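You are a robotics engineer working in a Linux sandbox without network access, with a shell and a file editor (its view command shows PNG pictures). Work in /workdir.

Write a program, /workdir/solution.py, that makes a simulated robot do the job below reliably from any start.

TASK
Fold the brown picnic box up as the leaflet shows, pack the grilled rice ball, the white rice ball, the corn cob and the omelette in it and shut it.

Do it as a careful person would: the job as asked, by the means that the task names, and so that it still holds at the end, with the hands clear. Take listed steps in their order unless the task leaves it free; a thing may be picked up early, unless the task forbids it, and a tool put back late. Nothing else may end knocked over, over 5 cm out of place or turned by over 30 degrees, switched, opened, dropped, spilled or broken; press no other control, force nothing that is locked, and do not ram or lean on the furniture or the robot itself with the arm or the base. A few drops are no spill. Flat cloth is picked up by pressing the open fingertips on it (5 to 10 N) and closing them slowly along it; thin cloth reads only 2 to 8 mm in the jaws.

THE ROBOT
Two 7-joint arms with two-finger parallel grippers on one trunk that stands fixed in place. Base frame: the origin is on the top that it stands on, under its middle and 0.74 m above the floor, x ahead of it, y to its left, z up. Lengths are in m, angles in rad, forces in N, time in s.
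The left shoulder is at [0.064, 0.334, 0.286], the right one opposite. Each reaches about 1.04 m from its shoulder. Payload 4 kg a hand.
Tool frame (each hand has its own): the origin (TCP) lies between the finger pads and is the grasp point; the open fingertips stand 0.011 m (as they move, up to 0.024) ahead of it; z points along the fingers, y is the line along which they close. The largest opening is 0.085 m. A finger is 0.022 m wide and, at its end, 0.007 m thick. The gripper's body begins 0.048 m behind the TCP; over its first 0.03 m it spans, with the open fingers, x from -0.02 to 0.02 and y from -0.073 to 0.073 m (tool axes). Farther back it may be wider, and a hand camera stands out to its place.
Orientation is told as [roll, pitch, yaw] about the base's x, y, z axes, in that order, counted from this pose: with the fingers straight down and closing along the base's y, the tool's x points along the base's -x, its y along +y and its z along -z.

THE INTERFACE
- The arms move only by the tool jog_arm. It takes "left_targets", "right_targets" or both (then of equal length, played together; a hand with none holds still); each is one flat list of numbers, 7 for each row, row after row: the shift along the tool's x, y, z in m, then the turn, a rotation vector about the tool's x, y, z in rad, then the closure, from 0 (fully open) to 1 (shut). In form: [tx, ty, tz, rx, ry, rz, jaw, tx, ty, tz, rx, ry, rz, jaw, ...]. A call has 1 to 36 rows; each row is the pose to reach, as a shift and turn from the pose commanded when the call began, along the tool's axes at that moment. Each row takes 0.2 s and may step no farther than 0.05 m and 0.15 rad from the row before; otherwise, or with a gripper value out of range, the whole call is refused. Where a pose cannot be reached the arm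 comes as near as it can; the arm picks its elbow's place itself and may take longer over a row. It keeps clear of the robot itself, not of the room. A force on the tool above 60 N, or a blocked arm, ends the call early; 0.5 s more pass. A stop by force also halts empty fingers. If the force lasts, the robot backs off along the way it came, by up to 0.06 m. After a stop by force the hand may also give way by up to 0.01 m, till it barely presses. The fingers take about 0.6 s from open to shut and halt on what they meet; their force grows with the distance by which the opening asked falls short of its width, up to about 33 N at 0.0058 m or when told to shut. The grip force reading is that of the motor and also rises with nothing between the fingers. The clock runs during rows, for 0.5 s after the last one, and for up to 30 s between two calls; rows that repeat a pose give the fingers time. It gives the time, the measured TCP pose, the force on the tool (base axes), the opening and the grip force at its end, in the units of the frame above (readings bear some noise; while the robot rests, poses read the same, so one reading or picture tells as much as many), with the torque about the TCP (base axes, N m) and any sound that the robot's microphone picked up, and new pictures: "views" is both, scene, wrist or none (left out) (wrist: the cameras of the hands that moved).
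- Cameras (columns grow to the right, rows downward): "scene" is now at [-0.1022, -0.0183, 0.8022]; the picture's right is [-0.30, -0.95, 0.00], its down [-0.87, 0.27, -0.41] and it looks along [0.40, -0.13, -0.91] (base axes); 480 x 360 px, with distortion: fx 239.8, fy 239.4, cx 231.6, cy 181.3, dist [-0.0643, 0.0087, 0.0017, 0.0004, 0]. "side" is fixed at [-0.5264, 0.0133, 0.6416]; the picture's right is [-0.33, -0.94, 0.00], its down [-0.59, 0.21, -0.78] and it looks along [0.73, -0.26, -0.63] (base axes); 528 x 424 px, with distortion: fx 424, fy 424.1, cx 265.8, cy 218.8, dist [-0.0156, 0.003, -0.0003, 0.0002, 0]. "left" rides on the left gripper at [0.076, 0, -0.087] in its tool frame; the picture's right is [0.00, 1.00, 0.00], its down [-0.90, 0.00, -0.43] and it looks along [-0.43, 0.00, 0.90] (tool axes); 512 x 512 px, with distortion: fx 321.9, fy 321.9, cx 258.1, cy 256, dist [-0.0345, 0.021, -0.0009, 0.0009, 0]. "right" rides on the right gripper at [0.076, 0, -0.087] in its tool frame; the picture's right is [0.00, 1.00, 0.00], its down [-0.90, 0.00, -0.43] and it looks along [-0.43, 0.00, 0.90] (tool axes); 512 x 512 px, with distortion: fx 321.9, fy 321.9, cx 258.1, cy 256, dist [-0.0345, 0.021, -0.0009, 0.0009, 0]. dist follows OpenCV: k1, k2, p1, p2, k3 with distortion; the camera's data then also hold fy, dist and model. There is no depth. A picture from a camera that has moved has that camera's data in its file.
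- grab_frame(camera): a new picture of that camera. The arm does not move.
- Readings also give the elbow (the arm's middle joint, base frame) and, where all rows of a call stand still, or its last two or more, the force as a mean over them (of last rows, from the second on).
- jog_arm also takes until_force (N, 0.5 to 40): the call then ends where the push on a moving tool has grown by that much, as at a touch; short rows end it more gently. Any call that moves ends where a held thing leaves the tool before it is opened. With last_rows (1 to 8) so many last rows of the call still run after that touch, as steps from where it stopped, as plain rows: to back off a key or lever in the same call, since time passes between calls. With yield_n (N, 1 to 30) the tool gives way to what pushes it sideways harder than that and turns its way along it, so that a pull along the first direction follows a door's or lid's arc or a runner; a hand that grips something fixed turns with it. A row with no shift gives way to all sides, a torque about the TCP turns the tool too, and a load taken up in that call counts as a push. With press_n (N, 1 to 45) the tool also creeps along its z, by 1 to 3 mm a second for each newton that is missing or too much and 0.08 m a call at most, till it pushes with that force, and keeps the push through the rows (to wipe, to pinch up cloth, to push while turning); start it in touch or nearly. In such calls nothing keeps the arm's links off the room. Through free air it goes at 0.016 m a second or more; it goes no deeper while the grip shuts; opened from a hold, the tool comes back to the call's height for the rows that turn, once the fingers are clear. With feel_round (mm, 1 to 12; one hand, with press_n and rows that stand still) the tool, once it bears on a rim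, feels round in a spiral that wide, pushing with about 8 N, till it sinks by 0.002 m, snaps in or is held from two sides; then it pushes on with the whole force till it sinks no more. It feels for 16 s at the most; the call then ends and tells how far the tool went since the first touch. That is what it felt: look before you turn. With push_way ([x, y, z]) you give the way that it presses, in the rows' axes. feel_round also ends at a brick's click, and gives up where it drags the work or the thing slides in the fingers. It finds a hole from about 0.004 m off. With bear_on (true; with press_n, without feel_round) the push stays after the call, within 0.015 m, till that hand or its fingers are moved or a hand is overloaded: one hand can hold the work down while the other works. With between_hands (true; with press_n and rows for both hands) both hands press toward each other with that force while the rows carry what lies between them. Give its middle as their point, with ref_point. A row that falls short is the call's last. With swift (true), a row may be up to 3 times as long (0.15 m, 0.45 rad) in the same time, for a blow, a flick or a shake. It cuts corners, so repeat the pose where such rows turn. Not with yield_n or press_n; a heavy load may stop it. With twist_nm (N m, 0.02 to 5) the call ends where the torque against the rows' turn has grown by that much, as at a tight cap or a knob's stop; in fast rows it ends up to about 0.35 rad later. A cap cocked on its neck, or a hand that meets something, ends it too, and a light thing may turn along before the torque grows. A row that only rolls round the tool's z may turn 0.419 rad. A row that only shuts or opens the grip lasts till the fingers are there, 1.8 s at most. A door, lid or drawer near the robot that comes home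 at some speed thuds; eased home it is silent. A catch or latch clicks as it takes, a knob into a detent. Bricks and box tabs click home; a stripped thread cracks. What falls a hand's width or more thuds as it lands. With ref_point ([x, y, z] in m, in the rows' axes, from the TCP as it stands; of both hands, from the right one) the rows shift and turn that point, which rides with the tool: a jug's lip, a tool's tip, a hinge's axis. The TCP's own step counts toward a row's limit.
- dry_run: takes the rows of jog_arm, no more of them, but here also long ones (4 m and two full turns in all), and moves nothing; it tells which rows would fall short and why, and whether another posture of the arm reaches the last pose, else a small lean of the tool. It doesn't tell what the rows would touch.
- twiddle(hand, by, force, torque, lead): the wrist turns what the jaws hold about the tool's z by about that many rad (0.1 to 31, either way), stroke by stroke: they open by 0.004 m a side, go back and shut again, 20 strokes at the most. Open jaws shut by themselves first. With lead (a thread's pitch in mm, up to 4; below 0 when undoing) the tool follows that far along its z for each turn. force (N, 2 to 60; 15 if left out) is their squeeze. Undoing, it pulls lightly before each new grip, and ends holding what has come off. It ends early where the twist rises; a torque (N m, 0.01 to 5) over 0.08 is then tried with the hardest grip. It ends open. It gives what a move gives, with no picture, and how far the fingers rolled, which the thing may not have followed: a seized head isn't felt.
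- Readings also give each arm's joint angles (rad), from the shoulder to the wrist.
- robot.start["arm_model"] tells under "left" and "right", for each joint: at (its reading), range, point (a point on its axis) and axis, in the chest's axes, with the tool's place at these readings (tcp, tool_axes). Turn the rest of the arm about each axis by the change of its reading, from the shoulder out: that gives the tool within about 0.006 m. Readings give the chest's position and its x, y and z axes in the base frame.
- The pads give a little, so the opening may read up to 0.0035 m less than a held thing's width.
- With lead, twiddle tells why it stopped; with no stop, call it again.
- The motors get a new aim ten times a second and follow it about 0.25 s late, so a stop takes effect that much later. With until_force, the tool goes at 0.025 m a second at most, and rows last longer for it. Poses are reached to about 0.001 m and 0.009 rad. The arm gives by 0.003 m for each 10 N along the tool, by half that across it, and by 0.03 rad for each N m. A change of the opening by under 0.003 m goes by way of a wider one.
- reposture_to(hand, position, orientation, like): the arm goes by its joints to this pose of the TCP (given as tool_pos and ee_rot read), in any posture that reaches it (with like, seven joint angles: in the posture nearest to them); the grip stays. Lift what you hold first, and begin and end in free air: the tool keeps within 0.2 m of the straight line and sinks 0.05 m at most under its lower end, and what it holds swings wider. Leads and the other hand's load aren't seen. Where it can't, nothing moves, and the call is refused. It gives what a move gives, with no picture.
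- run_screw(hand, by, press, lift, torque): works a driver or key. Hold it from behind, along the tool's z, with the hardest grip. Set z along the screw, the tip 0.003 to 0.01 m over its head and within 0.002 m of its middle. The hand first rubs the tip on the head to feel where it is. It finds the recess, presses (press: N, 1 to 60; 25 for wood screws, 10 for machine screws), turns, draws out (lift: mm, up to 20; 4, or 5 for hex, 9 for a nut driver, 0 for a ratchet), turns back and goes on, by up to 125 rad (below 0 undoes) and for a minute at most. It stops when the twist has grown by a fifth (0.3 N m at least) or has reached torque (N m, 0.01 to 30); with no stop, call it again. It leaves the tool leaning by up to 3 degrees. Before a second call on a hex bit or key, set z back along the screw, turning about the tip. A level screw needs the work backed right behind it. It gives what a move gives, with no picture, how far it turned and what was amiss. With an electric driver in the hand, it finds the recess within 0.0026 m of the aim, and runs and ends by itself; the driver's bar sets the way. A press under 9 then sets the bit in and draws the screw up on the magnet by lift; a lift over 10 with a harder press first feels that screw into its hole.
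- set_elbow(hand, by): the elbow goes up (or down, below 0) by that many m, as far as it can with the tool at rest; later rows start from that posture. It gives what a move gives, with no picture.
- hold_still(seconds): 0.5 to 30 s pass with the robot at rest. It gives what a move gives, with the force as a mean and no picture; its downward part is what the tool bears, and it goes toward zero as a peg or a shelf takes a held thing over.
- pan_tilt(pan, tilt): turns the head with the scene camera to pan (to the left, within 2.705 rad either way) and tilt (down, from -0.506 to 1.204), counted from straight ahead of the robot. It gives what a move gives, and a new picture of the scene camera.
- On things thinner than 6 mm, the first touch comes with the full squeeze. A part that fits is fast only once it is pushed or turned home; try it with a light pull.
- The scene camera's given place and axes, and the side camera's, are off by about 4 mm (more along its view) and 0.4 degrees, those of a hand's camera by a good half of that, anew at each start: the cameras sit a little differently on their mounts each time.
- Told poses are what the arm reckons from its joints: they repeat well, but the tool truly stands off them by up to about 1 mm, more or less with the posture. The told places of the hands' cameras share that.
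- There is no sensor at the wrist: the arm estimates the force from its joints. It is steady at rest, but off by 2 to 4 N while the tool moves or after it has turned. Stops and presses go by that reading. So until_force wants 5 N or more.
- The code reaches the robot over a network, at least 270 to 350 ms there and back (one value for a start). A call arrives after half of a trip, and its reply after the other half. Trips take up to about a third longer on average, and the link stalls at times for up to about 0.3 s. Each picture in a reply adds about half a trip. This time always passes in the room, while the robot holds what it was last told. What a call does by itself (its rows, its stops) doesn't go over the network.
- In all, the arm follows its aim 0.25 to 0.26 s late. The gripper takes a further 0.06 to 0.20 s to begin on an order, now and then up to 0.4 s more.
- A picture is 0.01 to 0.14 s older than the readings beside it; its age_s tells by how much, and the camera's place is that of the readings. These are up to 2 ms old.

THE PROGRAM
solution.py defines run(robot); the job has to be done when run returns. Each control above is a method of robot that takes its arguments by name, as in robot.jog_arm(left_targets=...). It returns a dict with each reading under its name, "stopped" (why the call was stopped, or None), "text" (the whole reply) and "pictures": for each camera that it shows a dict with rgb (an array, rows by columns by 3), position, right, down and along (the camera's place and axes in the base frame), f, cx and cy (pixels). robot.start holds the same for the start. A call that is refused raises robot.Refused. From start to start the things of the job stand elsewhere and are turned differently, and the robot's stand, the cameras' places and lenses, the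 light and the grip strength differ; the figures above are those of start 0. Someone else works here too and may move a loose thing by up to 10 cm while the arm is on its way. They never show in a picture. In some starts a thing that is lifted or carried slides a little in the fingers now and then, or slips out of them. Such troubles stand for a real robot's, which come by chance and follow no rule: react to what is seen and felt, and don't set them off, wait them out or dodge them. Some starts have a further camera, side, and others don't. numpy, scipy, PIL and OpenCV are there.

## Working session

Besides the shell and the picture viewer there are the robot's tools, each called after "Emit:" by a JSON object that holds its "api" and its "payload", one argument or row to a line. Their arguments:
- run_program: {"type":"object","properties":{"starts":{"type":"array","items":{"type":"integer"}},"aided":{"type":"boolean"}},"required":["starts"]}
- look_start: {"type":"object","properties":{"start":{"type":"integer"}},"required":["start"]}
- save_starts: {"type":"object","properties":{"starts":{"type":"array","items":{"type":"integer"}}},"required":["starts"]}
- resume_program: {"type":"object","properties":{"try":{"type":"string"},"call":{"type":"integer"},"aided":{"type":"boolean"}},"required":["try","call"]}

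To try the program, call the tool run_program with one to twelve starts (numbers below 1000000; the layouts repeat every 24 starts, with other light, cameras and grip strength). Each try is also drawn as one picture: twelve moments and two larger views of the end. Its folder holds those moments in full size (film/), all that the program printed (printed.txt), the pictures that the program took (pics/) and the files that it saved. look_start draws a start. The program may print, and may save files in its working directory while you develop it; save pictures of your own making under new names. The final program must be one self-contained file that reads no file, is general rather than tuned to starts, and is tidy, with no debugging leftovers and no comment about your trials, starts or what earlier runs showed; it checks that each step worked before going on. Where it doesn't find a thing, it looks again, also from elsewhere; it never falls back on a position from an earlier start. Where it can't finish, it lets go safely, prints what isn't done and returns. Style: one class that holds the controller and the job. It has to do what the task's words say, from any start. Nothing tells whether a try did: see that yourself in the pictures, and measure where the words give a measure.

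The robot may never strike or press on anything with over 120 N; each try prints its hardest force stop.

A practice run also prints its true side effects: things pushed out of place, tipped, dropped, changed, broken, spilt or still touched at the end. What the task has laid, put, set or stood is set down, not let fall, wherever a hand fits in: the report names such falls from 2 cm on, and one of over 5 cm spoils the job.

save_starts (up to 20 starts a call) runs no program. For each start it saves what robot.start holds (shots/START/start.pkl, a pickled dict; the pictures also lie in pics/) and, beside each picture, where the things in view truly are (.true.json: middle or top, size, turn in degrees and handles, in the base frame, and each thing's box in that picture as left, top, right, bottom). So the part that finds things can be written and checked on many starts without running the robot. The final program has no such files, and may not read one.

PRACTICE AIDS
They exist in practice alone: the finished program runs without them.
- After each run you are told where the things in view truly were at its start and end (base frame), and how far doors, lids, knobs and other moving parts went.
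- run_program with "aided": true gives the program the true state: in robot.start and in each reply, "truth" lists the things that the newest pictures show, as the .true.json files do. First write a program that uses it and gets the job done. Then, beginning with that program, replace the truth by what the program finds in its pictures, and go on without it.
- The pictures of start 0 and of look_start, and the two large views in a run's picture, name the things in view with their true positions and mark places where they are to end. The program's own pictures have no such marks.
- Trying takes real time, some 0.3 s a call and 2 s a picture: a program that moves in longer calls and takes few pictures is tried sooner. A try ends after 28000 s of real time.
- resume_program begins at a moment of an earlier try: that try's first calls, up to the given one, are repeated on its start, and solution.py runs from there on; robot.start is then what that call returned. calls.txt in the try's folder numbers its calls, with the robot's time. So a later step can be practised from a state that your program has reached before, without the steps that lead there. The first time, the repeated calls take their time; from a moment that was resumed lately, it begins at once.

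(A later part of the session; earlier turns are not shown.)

```bash
cd /workdir; cat src/d_look.py src/dev.py ed2.py ea.py
```

```text
    # ---------------------------------------------------------------- looking

    def view(self, reading, name):
        robot = np.concatenate([self.present_spheres(hand) for hand in HANDS] + [self.columns(), POST])
        return make_view(name, reading["pictures"][name], robot)

    def corrected(self, views):
        return [nudged(view, self.errors[CAMERAS.index(view.name)]) for view in views]

    def past_leaflet(self, views):
        return [masked(view, [placed(self.leaflet, LEAFLET_CORNERS)]) for view in views]

    def past_box(self, views):
        shapes = [placed(frame, panel.outline) for frame, panel in zip(box_frames(self.box, self.angles), PANELS.values())]
        return [masked(view, shapes) for view in views]

    def camera(self, name):
        return self.head if name == "scene" else self.tool(name) @ self.mounts[name]

    def turn_head(self, pan, tilt):
        self.reading = self.robot.pan_tilt(pan=float(np.clip(pan, -2.7, 2.7)), tilt=float(min(tilt, 1.2)))
        self.head = camera_frame(self.reading["pictures"]["scene"])
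        return self.view(self.reading, "scene")

    def look(self, points, cameras=CAMERAS):
        """Views from those of the cameras that have some of the points before them; the head is turned to them."""
        views = []
        for name in cameras:
            local = placed(np.linalg.inv(self.camera(name)), points)
            in_field = (np.abs(local[:, :2]).max(1) < 0.78 * local[:, 2]) & (local[:, 2] < 0.6)
            if name == "scene" and unit(local.mean(0))[2] < 0.94:
                x, y, z = points.mean(0) - self.head[:3, 3]
                views.append(self.turn_head(np.arctan2(y, x), np.arctan2(-z, np.hypot(x, y))))
            elif name == "scene" or in_field.mean() > 0.05:
                views.append(self.view(self.robot.grab_frame(camera=name), name))
        return views

    def look_closely(self, target, distance, hands=HANDS):
        """Bring a hand's camera over the target, to a place from which it was not seen lately, and give its view."""
        moves = []
        for hand in hands:
            strokes, mount = [], self.mounts[hand]
            for axes, _ in leaning_attitudes((0, 18, 35), range(0, 360, 30)):
                along = axes @ mount[:3, 2]
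                eye = target - along * distance
                sight = np.insert(np.linspace(eye, target, 12)[:-3], 3, 0, axis=1)
                free = min(sphere_gap(sight, self.columns()), block_gap(sight, self.surroundings(False)))
                if -along[2] > 0.8 and all(np.linalg.norm(eye - seen) > 0.3 * distance for seen in self.eyes[-3:]):
                    strokes.append(Stroke(pose(eye - axes @ mount[:3, 3], axes)[None], np.array([MAX_OPENING]), [1],
                                          3 * (1 + along[2]) + 20 * max(0.07 - free, 0)))
            moves += self.moves(strokes, np.eye(4), [hand])[:40:10]
        for move in sorted(moves, key=lambda move: move.cost):
            with contextlib.suppress(NoWay):
                self.reach(move)
                self.eyes.append(self.camera(move.hand)[:3, 3])
                return self.look(target[None], [move.hand])
        return []

    def blind_spot(self, views):
        """A spot of the table, most likely amid a large part that none of the views shows."""
        cells = placed(self.table, np.stack(np.meshgrid(*np.linspace(-TABLE_HALF, TABLE_HALF, 40).T, 0), -1)[:, :, 0])
        seen = sum(sampled(view.shades, pixels(view, cells))[..., 3] for view in self.past_leaflet(views)) > 0
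        free = block_gap(np.insert(cells, 3, 0, axis=-1)[:, :, None], self.loose_things(False)) > 0.02
        odds = ndimage.gaussian_filter(free * (1.0 - seen), 3, mode="constant").ravel() ** 4 + 1e-12
        return self.random.choice(cells.reshape(-1, 3), p=odds / odds.sum())

    # ---------------------------------------------------------------- finding things

    def survey(self):
        """Look all round, then closely, and find the table and everything on it."""
        if self.box is not None:
            self.withdraw()
        aside = self.random.uniform(-.3, .3)
        views = [self.turn_head(pan + aside, 1.15) for pan in (-2.25, -.75, .75, 2.25)]
        self.find_table(self.corrected(views))
        for hand in HANDS:
            self.back_out(hand)
        views += self.find_box(views)
        self.leaflet = search(self.corrected(views), PATTERNS["leaflet"], self.leaflet, (.02, .02, 4), (.005, .005, 1)).frame
        views += self.find_board(views)
        self.find_foods(views)

    def find_table(self, views):
        """Find the table and the leaflet, which faces away from the counter."""
        table = search(views, PATTERNS["table"], np.eye(4), (.64, .64, 90), (.04, .04, 5))
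        leaflet = search(views, PATTERNS["leaflet"], table.frame, (*TABLE_HALF, 180), (.025, .025, 9))
        if table.match < 0.4 or leaflet.match < 0.42:
            raise Trouble("the table and the leaflet cannot be made out")
        self.table = table.frame @ flat_pose(0, 0, 180 * (table.frame[:, 0] @ leaflet.frame[:, 1] < 0))
        self.leaflet = leaflet.frame

    def find_box(self, views):
        """Find the box anywhere on the table and measure it with the hands' cameras; returns the new views."""
        found = search(self.past_leaflet(self.corrected(views)), box_pattern(EZ, self.angles), self.table,
                       (*TABLE_HALF, 180), (.025, .025, 7.5))
        middle = EY * np.percentile(card_points([self.angles])[:, 1], (0, 100)).mean()
        guesses = [found.frame, found.frame @ pose(2 * middle, turn(EZ, 180))] + [self.box] * (self.box is not None)
        if self.box is None:
            self.box = found.frame
        close = [view for hand in HANDS for view in self.look_closely(placed(found.frame, middle), 0.42, [hand])]
        self.measure_box(LOOSE, close + views, guesses)
        return close

    def find_board(self, views):
        """Find the serving board, looking into blind spots if need be; returns the new views."""
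        new, target = [], None
        for _ in range(8):
            seen = self.past_box(self.past_leaflet(self.corrected(views + new)))
            found = search(seen, PATTERNS["board"], self.table, (*TABLE_HALF, 90), (.02, .02, 10))
            likely = found.match > 0.5 and found.share > 0.4
            if likely and target is not None and np.linalg.norm(target - found.frame[:3, 3]) < 0.08:
                self.board = found.frame
                return new
            target = found.frame[:3, 3] if likely else self.blind_spot(views + new)
            new += self.look_closely(target, 0.36)
        raise Trouble("the serving board cannot be found")

    def spot_form(self, form, views, guess, span):
        """The best find of a form within the span (x, y) of a guessed frame: on the board, in the box or on the table."""
        for span in (span, (.016, .016)):
            found = search(views, form.pattern, guess, (*span, form.turns), (.008, .008, 20))
            on_board = not apart(self.board, found.frame, (*BOARD[:2], 180))
            in_box = not apart(self.box, found.frame, (.085, .085, 180))
            guess = pose(EZ * (BOARD[2] if on_board else CARD * in_box)) @ flat_pose(*place_of(found.frame))
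        return found

    def spot_food(self, name, forms, views, guess, span):
        """The best find of a food, and the one of its forms that fits there most sharply."""
        others = [block_corners(*other) for other in self.other_foods(name, self.box)]
        views = [masked(view, others) for view in self.past_leaflet(self.corrected(views))]
        finds = [self.spot_form(form, views, guess, span) for form in forms]
        sharp = [search(views, sharpened(form.pattern), found.frame, (.004, .004, 10), (.004, .004, 10))
                 for form, found in zip(forms, finds)]
        best = np.argmax([fit.match * fit.share * (1.1 if fit is sharp[0] else 1) for fit in sharp])
        return finds[best], forms[best]

    def note_food(self, name, forms, views, guess, span):
        """Note where and how a food rests if the views show it well, and tell whether they do."""
        if not views:
            return False
        found, form = self.spot_food(name, forms, views, guess, span)
        rigour = 1 if apart(guess, found.frame, (.006, .006, 180)) else 0.7
        if found.match < rigour * FOOD_MATCHES[name] or found.share < rigour * 0.75:
            return False
        self.foods[name] = form._replace(frame=found.frame)
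        return True

    def find_foods(self, views):
        """Find the foods with the hands' cameras: in the box, on the board, or wherever else they have got to."""
        close, far = ([view for view in views if (view.name == "scene") == kind] for kind in (False, True))
        self.foods = {}
        for name, food in list(self.packed.items()):
            if self.note_food(name, [food], close, self.box @ food.frame, (.03, .03)):
                self.count_as_packed(name)
        missing = [name for name in FOODS if name in self.lost or name in self.pending
                   and not self.note_food(name, FORMS[name][:1], close, pose(EZ * BOARD[2]) @ self.board, BOARD[:2])]
        for name in sorted(missing, key=lambda name: name in self.lost):
            glimpse = self.spot_form(FORMS[name][0], self.past_leaflet(far), self.table, TABLE_HALF)
            hints = [self.lost.get(name, self.board)] * 2 + [glimpse.frame, self.box]
            self.hunt_food(name, [hint[:3, 3] for hint in hints], close)

    def hunt_food(self, name, hints, views):
        """Look for a food at the hinted spots and then where the views show nothing, till two looks agree."""
        for target in hints + [None] * 6:
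            new = self.look_closely(self.blind_spot(views) if target is None else target, 0.36)
            views = views + new
            if self.note_food(name, FORMS[name], new, self.table, TABLE_HALF):
                frame = self.foods.pop(name).frame
                if self.note_food(name, FORMS[name], new + self.look_closely(frame[:3, 3], 0.25), frame, (.03, .03)):
                    self.lost.pop(name, None)
                    return
        raise Trouble(f"the {name} cannot be found")

    def watch(self, views):
        """See that the leaflet and the board still stand where they stood, as far as the views show them."""
        for name, seen in (("leaflet", views), ("board", self.past_box(self.past_leaflet(views)))):
            near, wide = (search(self.corrected(seen), PATTERNS[name], getattr(self, name), span, np.divide(span, steps))
                          for span, steps in (((.004, .004, 1), 1), ((.11, .11, 30), 5)))
            if near.share > 0.25 and wide.share > 0.35 and wide.match > max(near.match + 0.22, 0.45):
                setattr(self, name, wide.frame)
                raise Trouble(f"the {name} has been moved")

    # ---------------------------------------------------------------- measuring the box

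    def fitted_box(self, views, angles, slack, guesses):
        """The best fit of the box at a guessed place, or at one near by that its outline in a view suggests."""
        fits = [fit_box(views, guess, angles, self.errors, self.trust, slack) for guess in guesses]
        for guess, view in itertools.product(guesses, self.corrected(views[:3])):
            pattern = box_pattern(placed(np.linalg.inv(guess), view.frame[:3, 3]), angles)
            found = search([view], pattern, guess, (.11, .11, 28), (.012, .012, 4))
            if found.match > 0.4 and all(apart(found.frame, fit.box, (.003, .003, 1.5)) for fit in fits):
                fits.append(fit_box(views, found.frame, angles, self.errors, self.trust, LOOSE))
        return max(fits, key=lambda fit: fit.score + (fit is fits[0]) * (25 if slack is FIRM else 5))

    def fitted_creases(self, views, fit, chain):
        """The best fit with this chain of creases in any state, and by how much it beats unlike states.

        The expected state is favoured, the more so if tabs were heard to click home.
        """
        seen = [nudged(view, fit.errors[CAMERAS.index(view.name)]) for view in views]
        fits = [fit._replace(score=fit.score + 6 + 20 * self.clicks)]
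        fits += [fit_box(views, fit.box, angles, self.errors, self.trust, LOOSE)
                 for angles in likely_angles(seen, fit.box, fit.angles, chain)]
        best = max(fits, key=lambda fit: fit.score)
        return best, best.score - max((fit.score for fit in fits if np.abs(
            slopes_of(fit.angles, chain) - slopes_of(best.angles, chain)).max() > 15), default=0)

    def measure_box(self, slack, views=None, guesses=None):
        """Measure the place of the box, and the creases of a fold just tried; if they stand right, it is done."""
        name = self.tried
        angles, chains = (recipe(name, self.angles).result, crease_chains(name)) if name else (self.angles, [])
        if views is None:
            views = self.look(placed(self.box, card_points([angles])))
            self.watch(views[:1])
        views = self.past_leaflet(views)
        for attempt in range(4):
            fit, leads = self.fitted_box(views, angles, slack, guesses or [self.box]), []
            for chain in chains:
                fit, lead = self.fitted_creases(views, fit, chain)
                leads.append(lead)
            settled = not name or (leads[0] > 5 or attempt > 1) and (stands_right(name, fit.angles) or attempt)
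            if settled and fit.match > 0.5 and np.all(fit.doubt < BOX_DOUBT * (1 + attempt)):
                break
            if self.holder or attempt == 3:
                raise Trouble("the box cannot be made out")
            panel = PANELS[name or "floor"]
            target = placed(fit.box @ panel_frames(angles)[name or "floor"], panel.outline.mean(0))
            views = self.past_leaflet(self.look_closely(target, 0.33)) + views
        self.box, self.tried = fit.box, None
        self.angles = {**angles, **{crease: fit.angles[crease] for chain in chains for crease in sum(chain, ())}}
        if slack is LOOSE and fit.match > 0.6:
            self.errors, self.trust = fit.errors, fit.trust
        if name and stands_right(name, self.angles):
            self.pending.remove(name)
        elif name == "front" and not stands_right("inner", self.angles):
            self.pending.insert(0, "inner")


import re, pickle, time, copy, sys, base64
np.set_printoptions(precision=3, suppress=True, linewidth=200)
TN = {'front wall': 'front', 'wall top': 'ridge', 'inner wall': 'inner', 'back wall': 'back', 'lid flap': 'flap',
      'left lid wing': 'left wing', 'right lid wing': 'right wing'}
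LAY = LAYOUTS_HERE
def true_state(things):
    T = {t['name']: t for t in things}
    ang = {TN.get(n[17:], n[17:]): t['now'] for n, t in T.items() if 'now' in t and n.startswith('brown')}
    b = T.get('brown picnic box')
    if b is None: return None, ang, T
    A, B = [[0, 0]], [b['centre'][:2]]
    for n, t in T.items():
        k = TN.get(n[17:], n[17:])
        if 'pivot' in t and k in PANELS:
            p = PANELS[k].parent; ok = True
            while p != 'floor': ok &= p in ang; p = PANELS[p].parent
            if ok and 'wing' not in k:
                A.append(placed(panel_frames(ang)[PANELS[k].parent], PANELS[k].hinge)[:2]); B.append(t['pivot'][:2])
    A, B = np.array(A, float), np.array(B); yaw = b['yaw']
    if len(A) > 2:
        a, c = A - A.mean(0), B - B.mean(0)
        yaw = np.degrees(np.arctan2((a[:, 0] * c[:, 1] - a[:, 1] * c[:, 0]).sum(), (a * c).sum()))
    c = B.mean(0) - turn(EZ, yaw)[:2, :2] @ A.mean(0)
    if 'back' not in ang and 'lid' in ang:
        p = placed(np.linalg.inv(flat_pose(*c, yaw)), T['brown picnic box lid']['pivot']); ang['back'] = np.degrees(np.arctan2(p[2] - .0016, p[1] - .0866))
    return flat_pose(*c, yaw), ang, T
def short(ang): return ' '.join(f"{''.join(w[0] for w in k.split()) if ' ' in k else k}={v:.0f}" for k, v in sorted(ang.items()) if abs(v) > 1)
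def fp(b): return f"({b[0,3]*1000:.1f},{b[1,3]*1000:.1f},{yaw_of(b):.1f})"
ARM = ARM_HERE
def true_food(name, t):
    a = np.radians(np.arange(0, 360, 10)); ring = np.stack([np.cos(a), np.sin(a)], 1)
    if 'rice' in name:
        o = np.concatenate([ring * .0095 + .0208 * np.array([np.cos(b), np.sin(b)]) for b in np.radians([90, 210, 330])])
        o = cv2.convexHull(o.astype(np.float32))[:, 0].astype(float)
    elif 'corn' in name: o = ring * .0235
    else: o = np.array([[-1, -1], [1, -1], [1, 1], [-1, 1]]) * [.026, .017]
    return Food(pose((*t['centre'][:2], t['foot_top_z'][0]), turn(EZ, t['yaw'])) @ pose((0, -.0045 * ('rice' in name), 0)), o, t['foot_top_z'][1] - t['foot_top_z'][0], None, 0)
class Tap:
    def __init__(s, r): s.r, s.n, s.start, s.Refused, s.heard, s.trace = r, 0, r.start, r.Refused, [], []
    def __getattr__(s, k):
        f = getattr(s.r, k)
        def g(**a):
            s.n += 1; fr, who = sys._getframe(1), []
            while fr: who.append(fr.f_code.co_name); me = fr.f_locals.get('self') if len(who) == 1 else me; fr = fr.f_back
            s.trace.append(dict(n=s.n, k=k, a=a, who=who[:5], aim=dict(getattr(me, 'aim', {})), box=getattr(me, 'box', None))); out = f(**a)
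            s.trace[-1].update(out={x: v for x, v in out.items() if x not in ('pictures', 'truth', 'text')}, text=' | '.join(l for l in out.get('text', '').splitlines() if not re.match(r'(left_|right_|chest|head|clock)', l))[:900], true=true_state(out.get('truth', []))[:2])
            s.heard += [f"{s.n}:{out['text'][out['text'].index('heard'):][:40].splitlines()[0]}"] if 'heard' in out['text'] else []
            s.heard += [f"{s.n}:STOP {out['stopped'].split(':')[-1][:40]}"] if out.get('stopped') else []
            return out
        return g
def abbr(n): return ''.join(w[0] for w in n.split()) if ' ' in n else n[:5]
def off(a, b, sym=360):
    e = place_of(np.linalg.inv(b) @ a); return f"({e[0]*1000:.0f},{e[1]*1000:.0f},{(e[2] + sym / 2) % sym - sym / 2:.1f})"
class Dev(PicnicPacker):
    def __init__(self, robot):
        if 'arm_model' not in robot.start: robot.start['arm_model'] = ARM
        for c in CAMERAS:
            if c not in robot.start.setdefault('pictures', {}): robot.start['pictures'].update(robot.grab_frame(camera=c)['pictures'])
        super().__init__(robot)
    def layout(self, i):
        L = LAY[i % 24]
        self.table, self.leaflet, self.board, self.box = (flat_pose(*L[k]) for k in ('table', 'leaflet', 'board', 'box'))
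    def describe(self, m):
        R = self.box[:3, :3].T @ m.stroke.poses[1][:3, :3]; p = placed(np.linalg.inv(self.box) @ m.stroke.poses[1], [0, 0, .024]) * 1000
        return f"{m.hand[0]}({p[0]:.0f},{p[1]:.0f})z({R[0,2]:.1f},{R[1,2]:.1f})x({R[0,0]:.1f},{R[1,0]:.1f})"
STATE = 'table leaflet board box angles foods packed pending tried errors trust'.split()
class Logged(Dev):
    """the real program, with a log (log.txt) that compares its beliefs with the truth when that is given"""
    stepwise = {}; step = None
    def __init__(self, robot):
        super().__init__(Tap(robot)); self.things = []; self.record = []; self.batch = []; self.t0 = time.time(); self.lines = []; self.states = {}
    def log(self, text):
        self.lines.append(' '.join([f"#{self.robot.n}", text] + self.robot.heard)); self.robot.heard.clear()
    def view(self, reply, name):
        self.things += reply.get('truth', []); pic = dict(reply['pictures'][name]); pic['rgb'] = cv2.imencode('.png', pic['rgb'])[1]
        self.batch.append(dict(name=name, pic=pic, joints={h: self.joints(h) for h in HANDS}, opening=dict(self.opening), call=self.robot.n))
        return super().view(reply, name)
    def state(self): return copy.deepcopy({k: {n: tuple(f[:3]) for n, f in getattr(self, k).items()} if k in ('foods', 'packed') else getattr(self, k) for k in STATE})
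    def digest(self, what, before):
        box, ang, T = true_state(self.things)
        if self.batch: self.record.append(dict(what=what, views=self.batch, T=T, box=box, ang=ang, angles={**self.angles, **ang}, before=before, after=self.state(), step=self.step))
        self.things, self.batch = [], []; self.T = {**getattr(self, 'T', {}), **T}
        return box, ang
    def fitted_box(self, views, *a):
        f = super().fitted_box(views, *a); self.fits.append(f"{''.join(v.name[0] for v in views)} m{f.match:.2f} s{f.score:.0f} d{f.doubt[:2].max() * 1000:.1f}"); return f
    def fitted_creases(self, views, fit, chain):
        f, lead = super().fitted_creases(views, fit, chain); self.fits[-1] += f" [{','.join('%.0f' % x for x in slopes_of(f.angles, chain))} m{f.match:.2f} l{lead:.0f}]"; return f, lead
    def measure_box(self, slack, *a, **kw):
        before, self.fits = self.state(), []
        try: super().measure_box(slack, *a, **kw)
        finally:
            box, ang = self.digest('check' if before['tried'] else 'measure', before); n = before['tried']
            self.log(f"  r{len(self.record) - 1} {'FIRM' if slack is FIRM else 'loose'} {' / '.join(self.fits)} moved{off(self.box, before['box'])}" + (f" err{off(self.box, box)} " if box is not None else ' ')
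                     + short({k: v for k, v in ang.items() if abs(v - self.angles.get(k, 0)) > 7 or n and k in sum(crease_chains(n)[0], ())}))
    def note_food(self, name, *a):
        before = self.state(); self.spotted = None; ok = super().note_food(name, *a); self.digest('food', before); f, form = self.spotted or (None, None)
        if f: self.log(f"  r{len(self.record) - 1} {abbr(name)} {'ok' if ok else 'NO'} m{f.match:.2f} sh{f.share:.2f} z{f.frame[2, 3] * 1000:.0f} h{form.height * 1000:.0f}" + (f" err{off(f.frame, true_food(name, self.T[name]).frame, 2 * FORMS[name][0].turns or 1e-3)} tilt {self.T[name].get('tilt')}" if name in self.T else '')
                       + (f" in{fp(np.linalg.inv(self.box) @ f.frame)}" if ok and self.in_box(name) else ''))
        return ok
    def spot_food(self, *a): self.spotted = super().spot_food(*a); return self.spotted
    def survey(self):
        self.log('SURVEY'); super().survey(); T = self.T
        self.log(f"  table{fp(self.table)} leaflet{fp(self.leaflet)} board{fp(self.board)} " + (f"errs {off(self.leaflet, flat_pose(*T['leaflet']['centre'][:2], T['leaflet']['yaw']) @ pose((0, -.0965, 0)))}" if 'leaflet' in T else '')
                 + (f" {off(self.board, flat_pose(*T['pale serving board']['centre'][:2], T['pale serving board']['yaw']), 180)}" if 'pale serving board' in T else ''))
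    def check_grip(self, name, move):
        self.log(f"  w{self.reading[move.hand + '_gripper_width'] * 1000:.1f}/{move.stroke.openings[2] * 1000:.1f} g{self.reading[move.hand + '_grip_force']:.0f}"); super().check_grip(name, move)
    def choose(self, names):
        self.states[self.robot.n] = self.state(); self.step = None; n, p = super().choose(names); self.step = n; self.states[self.robot.n] = self.state()
        self.log(f"{abbr(n).upper()} {p.cost:.1f} {self.describe(p.work)} {self.describe(p.hold) if p.hold else ''} at{fp(self.box)} t{time.time() - self.t0:.0f}"); return n, p
    def lay_flat(self, name): self.log('LAYFLAT'); super().lay_flat(name)
    def tidy(self, name): self.log('TIDY'); super().tidy(name)
    def shift_box(self, way):
        self.log(f"SHIFT {len(way)} to {fp(flat_pose(*way[-1]))} t{time.time() - self.t0:.0f}"); super().shift_box(way)
    def free_hands(self): self.log(f"TROUBLE {sys.exc_info()[1]}"); super().free_hands()
    def play(self, move, first=1, last=None, shift=np.eye(4)):
        n = len(move.stroke.poses)
        if self.step not in self.stepwise or n < 5: return super().play(move, first, last, shift)
        for k in range(n)[first:last]:
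            super().play(move, k, k + 1, shift)
            if k < self.stepwise[self.step]: continue
            h = move.hand; box, ang, _ = true_state(sum((self.robot.grab_frame(camera=c)['truth'] for c in CAMERAS), [])); box = self.box if box is None else box
            T = np.linalg.inv(box) @ self.tool(h); w = self.reading[h + '_gripper_width']; last_ang = getattr(self, 'last_ang', {})
            print(' ', k, ((T[:3, 3] + T[:3, 2] * tip_reach(min(w, .085))) * 1000).round(0), 'F', *((box[:3, :3].T @ self.force(x)).round(0) for x in (h, OTHER[h])), 'w%.1f g%.0f' % (w * 1000, self.reading[h + '_grip_force']),
                  fp(np.linalg.inv(self.box) @ box), short({a: v for a, v in ang.items() if abs(v - last_ang.get(a, 0)) > 1.5})); self.last_ang = {**last_ang, **ang}
    def restore(self, text):
        self.__dict__.update(pickle.loads(base64.b64decode(text))); self.T = {}
        self.foods, self.packed = ({n: Food(*f, *FORMS[n][0][3:]) for n, f in d.items()} for d in (self.foods, self.packed))
        def once(): del self.survey
        self.survey = once
    def do_job(self):
        try: super().do_job(); self.log(f'END real {time.time() - self.t0:.0f}'); print(self.lines[-1])
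        finally:
            open('log.txt', 'w').write('\n'.join(self.lines) + '\n'); pickle.dump(self.states, open('states.pkl', 'wb')); pickle.dump(self.robot.trace, open('trace.pkl', 'wb'))
            pickle.dump(dict(record=self.record, start={k: v for k, v in self.robot.start.items() if k != 'pictures'}, mounts=self.mounts), open('looks.pkl', 'wb'))
class Dropper(Logged):
    def pack(self, name, plan): self.now = name; super().pack(name, plan)
    def play(self, move, first=1, last=None, shift=np.eye(4)):
        name = getattr(self, 'now', None)
        if (first, last) != (4, -3) or name not in DROPS: return super().play(move, first, last, shift)
        frac = DROPS.pop(name); hand = move.hand; poses = move.stroke.poses
        line = np.concatenate([[poses[k] @ pose(l[:3] * s, Rotation.from_rotvec(l[3:] * s).as_matrix()) for s in np.arange(0, 1, .05)] for k in range(3, len(poses) - 4) for l in [shift_and_turn(poses[k], poses[k + 1])]])
        mid = np.linalg.inv(self.box) @ line @ np.linalg.inv(poses[1]) @ self.foods[name].frame
        k = np.argmax(np.abs(mid[:, :2, 3]).max(1) < frac)
        self.jog(hand, list(line[20:k:20]) + [line[k]], rows=2); self.set_opening(hand, self.opening[hand] + .012); self.set_opening(hand, self.opening[hand] - .012)
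        raise Trouble(f'TEST DROP at {mid[k][:2, 3]}')
def run(robot):
    d = Dropper(robot); d.restore(SAVED); d.do_job()
DROPS = dict(zip(FOODS, (.075, .1, .07, .1)))


def run(robot):
    global MAX_SETBACKS
    MAX_SETBACKS = 1
    Logged(robot).do_job()
```

```bash
cd /workdir; cat src/a_head.py
```

```text
"""Fold a flat card blank into a picnic box, pack four foods in it and shut it.

One hand holds the box down while the other works a crease. Card springs back, so each crease is
folded well past square. Every stroke is planned against a model of the robot and its surroundings,
the box is shifted when a stroke is out of reach, and each result is measured in the cameras.

Box frame: origin on the table under the middle of the floor, x to the right side, y to the lid.
"""
import contextlib
import itertools
from collections import Counter, namedtuple

import cv2
import numpy as np
from scipy import linalg, ndimage, optimize, sparse
from scipy.spatial.transform import Rotation

HANDS = ("left", "right")
CAMERAS = ("scene",) + HANDS
OTHER = {"left": "right", "right": "left"}
EX, EY, EZ = np.eye(3)
SQUARE = np.array([[-1, -1], [1, -1], [1, 1], [-1, 1]])
FINGERS_DOWN = np.diag([-1.0, 1.0, -1.0])
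MAX_OPENING = 0.085

# Spheres (x, y, z, radius; tool frame) that cover a hand. The first four are the finger pads.
FINGER_SHUT = np.array([[0, .003, .013, .012], [0, .006, -.008, .015], [0, .018, -.034, .022], [0, .038, -.063, .027]])
FINGER_OPEN = np.array([[0, .046, .000, .012], [0, .049, -.021, .015], [0, .055, -.047, .022], [0, .050, -.080, .027]])
HAND_BODY = np.array([[0, 0, -.075, .033], [0, 0, -.12, .042], [0, 0, -.16, .042], [0, 0, -.205, .042],
                      [0, 0, -.255, .05], [.079, 0, -.1, .028], [-.04, 0, -.102, .028],
                      [.066, .025, -.155, .027], [.066, -.025, -.155, .027]])
PADS = 4
# Spheres (fraction of the link, radius) along the upper arm and the forearm.
UPPER_ARM = np.array([[.2, .062], [.36, .052], [.52, .052], [.68, .052], [.84, .06], [1, .068]])
FOREARM = np.array([[.2, .06], [.4, .05], [.6, .045], [.8, .05], [1, .056]])
LINKS = len(UPPER_ARM) + len(FOREARM)
JOINT_LEVER = np.array([.6, .7, .45, .5, .3, .33, .12])

# Panels of the blank: parent, a point of the crease, the way out from it, and the flat outline (mm).
CARD, WALL, LID = 0.0032, 0.0509, 0.163
Panel = namedtuple("Panel", "parent hinge out outline")


def _panels():
    def whole(half):
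        return half + [(-x, y) for x, y in half[::-1]]

    table = {
        "floor": (None, (0, 0), (1, 0), whole([(86.6, -86.6), (86.6, 86.6)])),
        "front": ("floor", (0, -86.6), (0, -1), whole([(87, -137.7), (87, -86.6)])),
        "ridge": ("front", (0, -137.7), (0, -1), whole([(84, -144.5), (84, -137.7)])),
        "inner": ("ridge", (0, -144.5), (0, -1), whole([(82, -191.5), (84, -144.5)])),
        "back": ("floor", (0, 86.6), (0, 1), whole([(87, 86.6), (87, 137.5)])),
        "lid": ("back", (0, 137.5), (0, 1), whole([(82, 137.5), (82, 300.5)])),
        "flap": ("lid", (0, 300.5), (0, 1), whole([(78, 300.5), (67, 343)])),
    }
    for name, s in (("right", 1), ("left", -1)):
        for part, parent, hinge, out, outline in (
                ("side", "floor", (86.6, 0), (1, 0), [(86.6, -83.3), (138, -83.3), (138, 83.3), (86.6, 83.3)]),
                ("tab", "inner", (49, -191.5), (0, -1), [(34, -195), (64, -195), (66, -191.5), (32, -191.5)]),
                ("front ear", name + " side", (113, -83.3), (0, -1),
                 [(90, -143), (126, -143), (136.5, -120), (136.5, -83.3), (90, -83.3)]),
                ("back ear", name + " side", (113, 83.3), (0, 1),
                 [(90, 83.3), (136.5, 83.3), (136.5, 120), (126, 141.5), (90, 141.5)]),
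                ("wing", "lid", (82, 233), (1, 0),
                 [(82, 142), (96, 146), (112, 164), (125, 190), (125, 277), (82, 294)])):
            table[f"{name} {part}"] = (parent, (s * hinge[0], hinge[1]), (s * out[0], out[1]),
                                       [(s * x, y) for x, y in outline][::s])
    return {name: Panel(parent, np.array([hinge[0] / 1000, hinge[1] / 1000, CARD / 2]), np.array([*out, 0.0]),
                        np.array([[x / 1000, y / 1000, CARD / 2] for x, y in outline]))
            for name, (parent, hinge, out, outline) in table.items()}


PANELS = _panels()
TABLE_HALF = np.array([0.35, 0.6])
CHART = np.linspace(-0.8, 0.8, 321, dtype=np.float32)
FLOOR_FEET = np.array([[x, y, -1] for x in (-.07, .07) for y in (-.08, .11)])
LID_FEET = np.array([[x, .28, -1] for x in (-.07, .07)])
LATTICE = np.array([0.014, 0.014, 4])
LEAFLET_SLOPE = 60.5
LEAFLET_CORNERS = np.array([[x, y, z] for x in (-.216, .216) for y, z in ((-.006, 0), (.146, .268), (.2, 0))])
BOARD = np.array([.05, .16, .012])
ROOM_HALF = np.array([.077, .075])
MARGIN = 0.006
ARM_MARGIN = 0.02
BOX_MARGIN = 0.015
HOVER = 0.085
TIP_HALF = np.array([0.011, 0.004])
LEANS = (0, -14, 14, -27, 27, -40, 40)
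EAR_PINCH = 0.004
HOLD_FORCE, CREASE_FORCE, TAB_FORCE, DRAG_FORCE, TOUCH_FORCE = 36, 28, 26, 10, 8
WRIST_TORQUE, WRIST_LEVER = 7.0, 0.33
DWELL = 6
FOOD_SQUEEZE, FOOD_RELEASE = 0.004, 0.013
# How far the tool (m/N) and each joint (rad/Nm) give, and how far the tool's aim may lead it.
TOOL_GIVE, JOINT_GIVE, MAX_LEAD = 0.00028, 0.001, 0.033
CARRY_HEIGHT = 0.074
# Spheres that roughly cover a carried food and the hand above it.
CARRIED = np.array([[0, 0, .07, .025], [0, 0, .17, .06], [0, 0, .25, .06]])
EASY_COST = 1.5
MAX_SETBACKS = 4

# How far the told places of the cameras may be off (m, degrees): for good, and from one posture to the next.
CAMERA_DOUBT = np.outer([1, .6, .6], [.004, .004, .006, .4, .4, .4])
POSE_DOUBT = np.array([.0005, .0005, .0005, .06, .06, .06])
OFFSETS = np.linspace(-.014, .014, 71)
EDGE_REACH = 0.0015
FAR = 9
# How far (x, y, yaw) the box may be from where it is expected: if it may have slid, and if it should not have.
LOOSE, FIRM = np.array([.02, .02, 8]), np.array([.0015, .0015, .5])
BOX_DOUBT = np.array([.0035, .0035, 1.3])
# Spheres that cover the post of the scene camera; the first is its foot.
POST = np.array([[0, 0, .03, .052], [.05, 0, .08, .035], [-.06, 0, .08, .045]]
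                + [[-.231 * (z - .06), 0, z, .019] for z in np.arange(.1, .7, .015)])

SIDES = ("right side", "left side")
EARS = ("right front ear", "left front ear", "right back ear", "left back ear")
FRONT = ("front", "ridge", "inner", "right tab", "left tab")
FOODS = ("grilled rice ball", "white rice ball", "corn cob", "omelette")
FOOD_REACHES = (.002, .005, .002, .009)
FOOD_MATCHES = dict(zip(FOODS, (0.74, 0.53, 0.6, 0.62)))
# Between which slopes the panels have to rest after each kind of fold.
RESTS = {"side": [(70, 102)], "ear": [(76, 135)], "inner": [(32, 100), (122, 285)], "front": [(82, 98), (255, 285)],
         "wing": [(88, 135)], "flap": [(85, 135)], "back": [(15, 100), (20, 110)], "lid": [(80, 98), (176, 190)]}
# The stages come in this order; the steps within a stage may come in any.
STAGES = (SIDES, EARS, ("inner",), ("front",), ("right wing", "left wing", "flap"), ("back",), FOODS, ("lid",))
SLOTS = np.array([[x, y, CARD] for y in (.037, -.033) for x in (-.038, .038)])

# A stroke is a chain of tool poses with the opening at each and the rows that each leg takes at least.
Stroke = namedtuple("Stroke", "poses openings rows penalty")
# A move is a stroke given to a hand, with the joint angles and covering spheres at each pose.
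Move = namedtuple("Move", "hand stroke joints spheres cost")
# A recipe has the strokes that fold a panel and those that hold the box meanwhile, the points that the card sweeps,
# the crease angles that result, the direction in which the hands should be in line and the pose where the holder joins.
Recipe = namedtuple("Recipe", "works holds swept result along joined")
Plan = namedtuple("Plan", "cost work hold")
# A food's frame lies under its middle, and its outline and pattern are given in that frame. Turns tells how far it
# can be turned either way before it looks the same again.
Food = namedtuple("Food", "frame outline height pattern turns")
# A view is an undistorted picture. Its shades are the lightness, the warmth and the greenness of each pixel,
# and whether the sight is clear there.
View = namedtuple("View", "name frame lens shades")
# A pattern has pairs of points on a thing and beside it, the cues that weigh the difference of their shades,
# and how far the thing goes down from each pair.
Pattern = namedtuple("Pattern", "pairs cues depths")
# Where a pattern was found, how well its visible pairs agree with the views (up to 1), and what share is visible.
Find = namedtuple("Find", "frame match share")
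# Edges of the card in a view: the rim points, their pixels, metres across the edge per pixel of shift, the size of
# a pixel there, and the likeness to an edge at each of the offsets.
Edges = namedtuple("Edges", "which places gauge grain likeness")
# A fit of the box, with the errors of the cameras and their information matrix, the doubt about the box's place,
# the share of its edges that was found, and the evidence for it.
Fit = namedtuple("Fit", "box angles errors trust doubt match score")


class Trouble(Exception):
    """A step could not be carried out."""


class Amiss(Trouble):
    """Things are not as a step needs them, but it is known how they are."""


class NoWay(Amiss):
    """An arm has no clear way to where it should go."""


def turn(axis, degrees):
    return Rotation.from_rotvec(np.asarray(axis, float) * np.radians(degrees)).as_matrix()


def pose(position=(0, 0, 0), axes=np.eye(3)):
    matrix = np.eye(4)
    matrix[:3, :3], matrix[:3, 3] = axes, position
    return matrix


def flat_pose(x, y, yaw):
    return pose((x, y, 0), turn(EZ, yaw))


def yaw_of(frame):
    return np.degrees(np.arctan2(frame[1, 0], frame[0, 0]))


def place_of(frame):
    return np.array([*frame[:2, 3], yaw_of(frame)])


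def place_near(frame, place):
    """The place of a frame, with its yaw counted within half a turn of that of another place."""
    return np.array([*frame[:2, 3], place[2] + wrapped(yaw_of(frame) - place[2])])


def apart(frame, other, limits):
    """Whether two frames differ by more than the limits (x, y, yaw)."""
    return np.any(np.abs(place_of(np.linalg.inv(frame) @ other)) > limits)


def shift_and_turn(first, last):
    """The shift and the rotation vector that lead from one pose to another, in the axes of the first."""
    leg = np.linalg.inv(first) @ last
    return np.concatenate([leg[:3, 3], Rotation.from_matrix(leg[:3, :3]).as_rotvec()])


def camera_frame(picture):
    return pose(picture["position"], np.array([picture[axis] for axis in ("right", "down", "along")]).T)


def placed(frame, points):
    return np.asarray(points) @ frame[:3, :3].T + frame[:3, 3]


def unit(vectors):
    return vectors / np.maximum(np.linalg.norm(vectors, axis=-1, keepdims=True), 1e-9)


def wrapped(degrees):
    return (degrees + 180) % 360 - 180


def panel_frames(angles):
    """The transform that takes each panel from the flat blank to its place at these crease angles."""
    frames = {"floor": np.eye(4)}
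    for name, panel in PANELS.items():
        if panel.parent:
            axes = turn(np.cross(panel.out, EZ), angles.get(name, 0))
            frames[name] = frames[panel.parent] @ pose(panel.hinge - axes @ panel.hinge, axes)
    return frames


def block(frame, low, high):
    """An obstacle that fills the span between two corners of a frame."""
    low, high = np.asarray(low, float), np.asarray(high, float)
    return frame @ pose((low + high) / 2), (high - low) / 2


def block_corners(frame, half):
    return placed(frame, half * list(itertools.product((-1, 1), repeat=3)))


def panel_blocks(box, angles, names=PANELS):
    frames = panel_frames(angles)
    return [block(box @ frames[name], PANELS[name].outline.min(0) - EZ * CARD / 2,
                  PANELS[name].outline.max(0) + EZ * CARD / 2) for name in names]


def post_blocks():
    """The post that carries the scene camera, with its bracket and its head."""
    return [block(np.eye(4), (-.1, -.03, .05), (.075, .03, .1)), block(np.eye(4), (-.25, -.09, .7), (-.07, .09, .9)),
            block(pose((0, 0, .06), turn(EY, -13)), (-.016, -.016, 0), (.016, .016, .72))]


def food_block(food, frame=np.eye(4)):
    middle, size, yaw = cv2.minAreaRect(food.outline.astype(np.float32))
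    return frame @ food.frame @ pose((*middle, food.height / 2), turn(EZ, yaw)), np.array([*size, food.height]) / 2


def along_outline(outline, spacing):
    """Evenly spread points of an outline."""
    return np.concatenate([np.linspace(a, b, int(np.linalg.norm(b - a) / spacing) + 1, endpoint=False)
                           for a, b in zip(outline, np.roll(outline, -1, 0))])


def card_points(states):
    """Points on the edges of all panels in these states of the box."""
    return np.unique(np.concatenate([placed(frame, along_outline(PANELS[name].outline, .03)) for angles in states
                                     for name, frame in panel_frames(angles).items()]).round(3), axis=0)


def block_gap(spheres, blocks):
    """The least gap between each set of spheres (..., n, 4) and the blocks."""
    flat = spheres.reshape(-1, 4).astype(np.float32).T
    least = np.full(flat.shape[1], 9, np.float32)
    for frame, half in blocks:
        axes = frame[:3, :3].T
        local = axes.astype(np.float32) @ flat[:3] - (axes @ frame[:3, 3]).astype(np.float32)[:, None]
        beyond = np.maximum(np.abs(local) - half.astype(np.float32)[:, None], 0)
        least = np.minimum(least, (beyond * beyond).sum(0))
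    return (np.sqrt(least) - flat[3]).reshape(spheres.shape[:-1]).min(-1)


def sphere_gap(spheres, others):
    """The least gap between each set of spheres (..., n, 4) and all the other spheres."""
    a, b = spheres.reshape(-1, 4).astype(np.float32), others.reshape(-1, 4).astype(np.float32)
    squared = (a[:, :3] ** 2).sum(1)[:, None] + (b[:, :3] ** 2).sum(1) - 2 * a[:, :3] @ b[:, :3].T
    gaps = (np.sqrt(np.maximum(squared, 0)) - b[:, 3]).min(1) - a[:, 3]
    return gaps.reshape(spheres.shape[:-1]).min(-1)


def cheapest_ways(tolls, start):
    """The cost of reaching each cell of a lattice from the start, and the cell before it; the last axis is a ring."""
    index = np.arange(tolls.size).reshape(tolls.shape)
    links = []
    for step in list(itertools.product((-1, 0, 1), repeat=3))[:13]:
        costs = (tolls + np.roll(tolls, step, (0, 1, 2))) * np.linalg.norm(step) / 2
        links.append([values[np.isfinite(costs)] for values in (costs, index, np.roll(index, step, (0, 1, 2)))])
    costs, firsts, lasts = map(np.concatenate, zip(*links))
    return sparse.csgraph.dijkstra(sparse.csr_matrix((costs, (firsts, lasts)), (tolls.size, tolls.size)), False,
                                   index[start], return_predecessors=True)


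def joint_span(first, last):
    """About how far the parts of an arm move between two postures."""
    return np.linalg.norm((first - last) * JOINT_LEVER, axis=-1)


def crowding(gap):
    """What it costs to pass an obstacle at this gap."""
    return 30 * np.maximum(0.03 - gap, 0)


def worth(plans):
    """How good a place of the box is, given the plans that it allows."""
    return sum(max(4 - plan.cost, 1) for plan in plans.values())


def next_step(plans):
    """The first food or the easiest fold among the planned steps."""
    return min(plans, key=lambda name: FOODS.index(name) if name in FOODS else plans[name].cost)


def tip_reach(opening):
    """How far the fingertips stand ahead of the TCP."""
    return np.sqrt(0.0575 ** 2 - (opening / 2 - 0.0057) ** 2) - 0.0332


def hand_spheres(tools, openings):
    share = np.broadcast_to(openings, tools.shape[:-2])[..., None, None] / MAX_OPENING
    finger = FINGER_SHUT + share * (FINGER_OPEN - FINGER_SHUT)
    fingers = np.repeat(finger, 2, axis=-2)
    fingers[..., 1::2, 1] *= -1
    local = np.concatenate([fingers, np.broadcast_to(HAND_BODY, tools.shape[:-2] + HAND_BODY.shape)], -2)
    local[..., :3] = local[..., :3] @ np.swapaxes(tools[..., :3, :3], -1, -2) + tools[..., None, :3, 3]
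    return local


def link_spheres(points):
    """Spheres along the upper arm and the forearm, from the joint points (n, 7, 3)."""
    parts = []
    for first, last, cover in ((1, 3, UPPER_ARM), (3, 5, FOREARM)):
        middles = points[:, None, first] + cover[:, :1] * (points[:, None, last] - points[:, None, first])
        parts.append(np.concatenate([middles, np.broadcast_to(cover[:, 1:], middles.shape[:2] + (1,))], -1))
    return np.concatenate(parts, 1)
```

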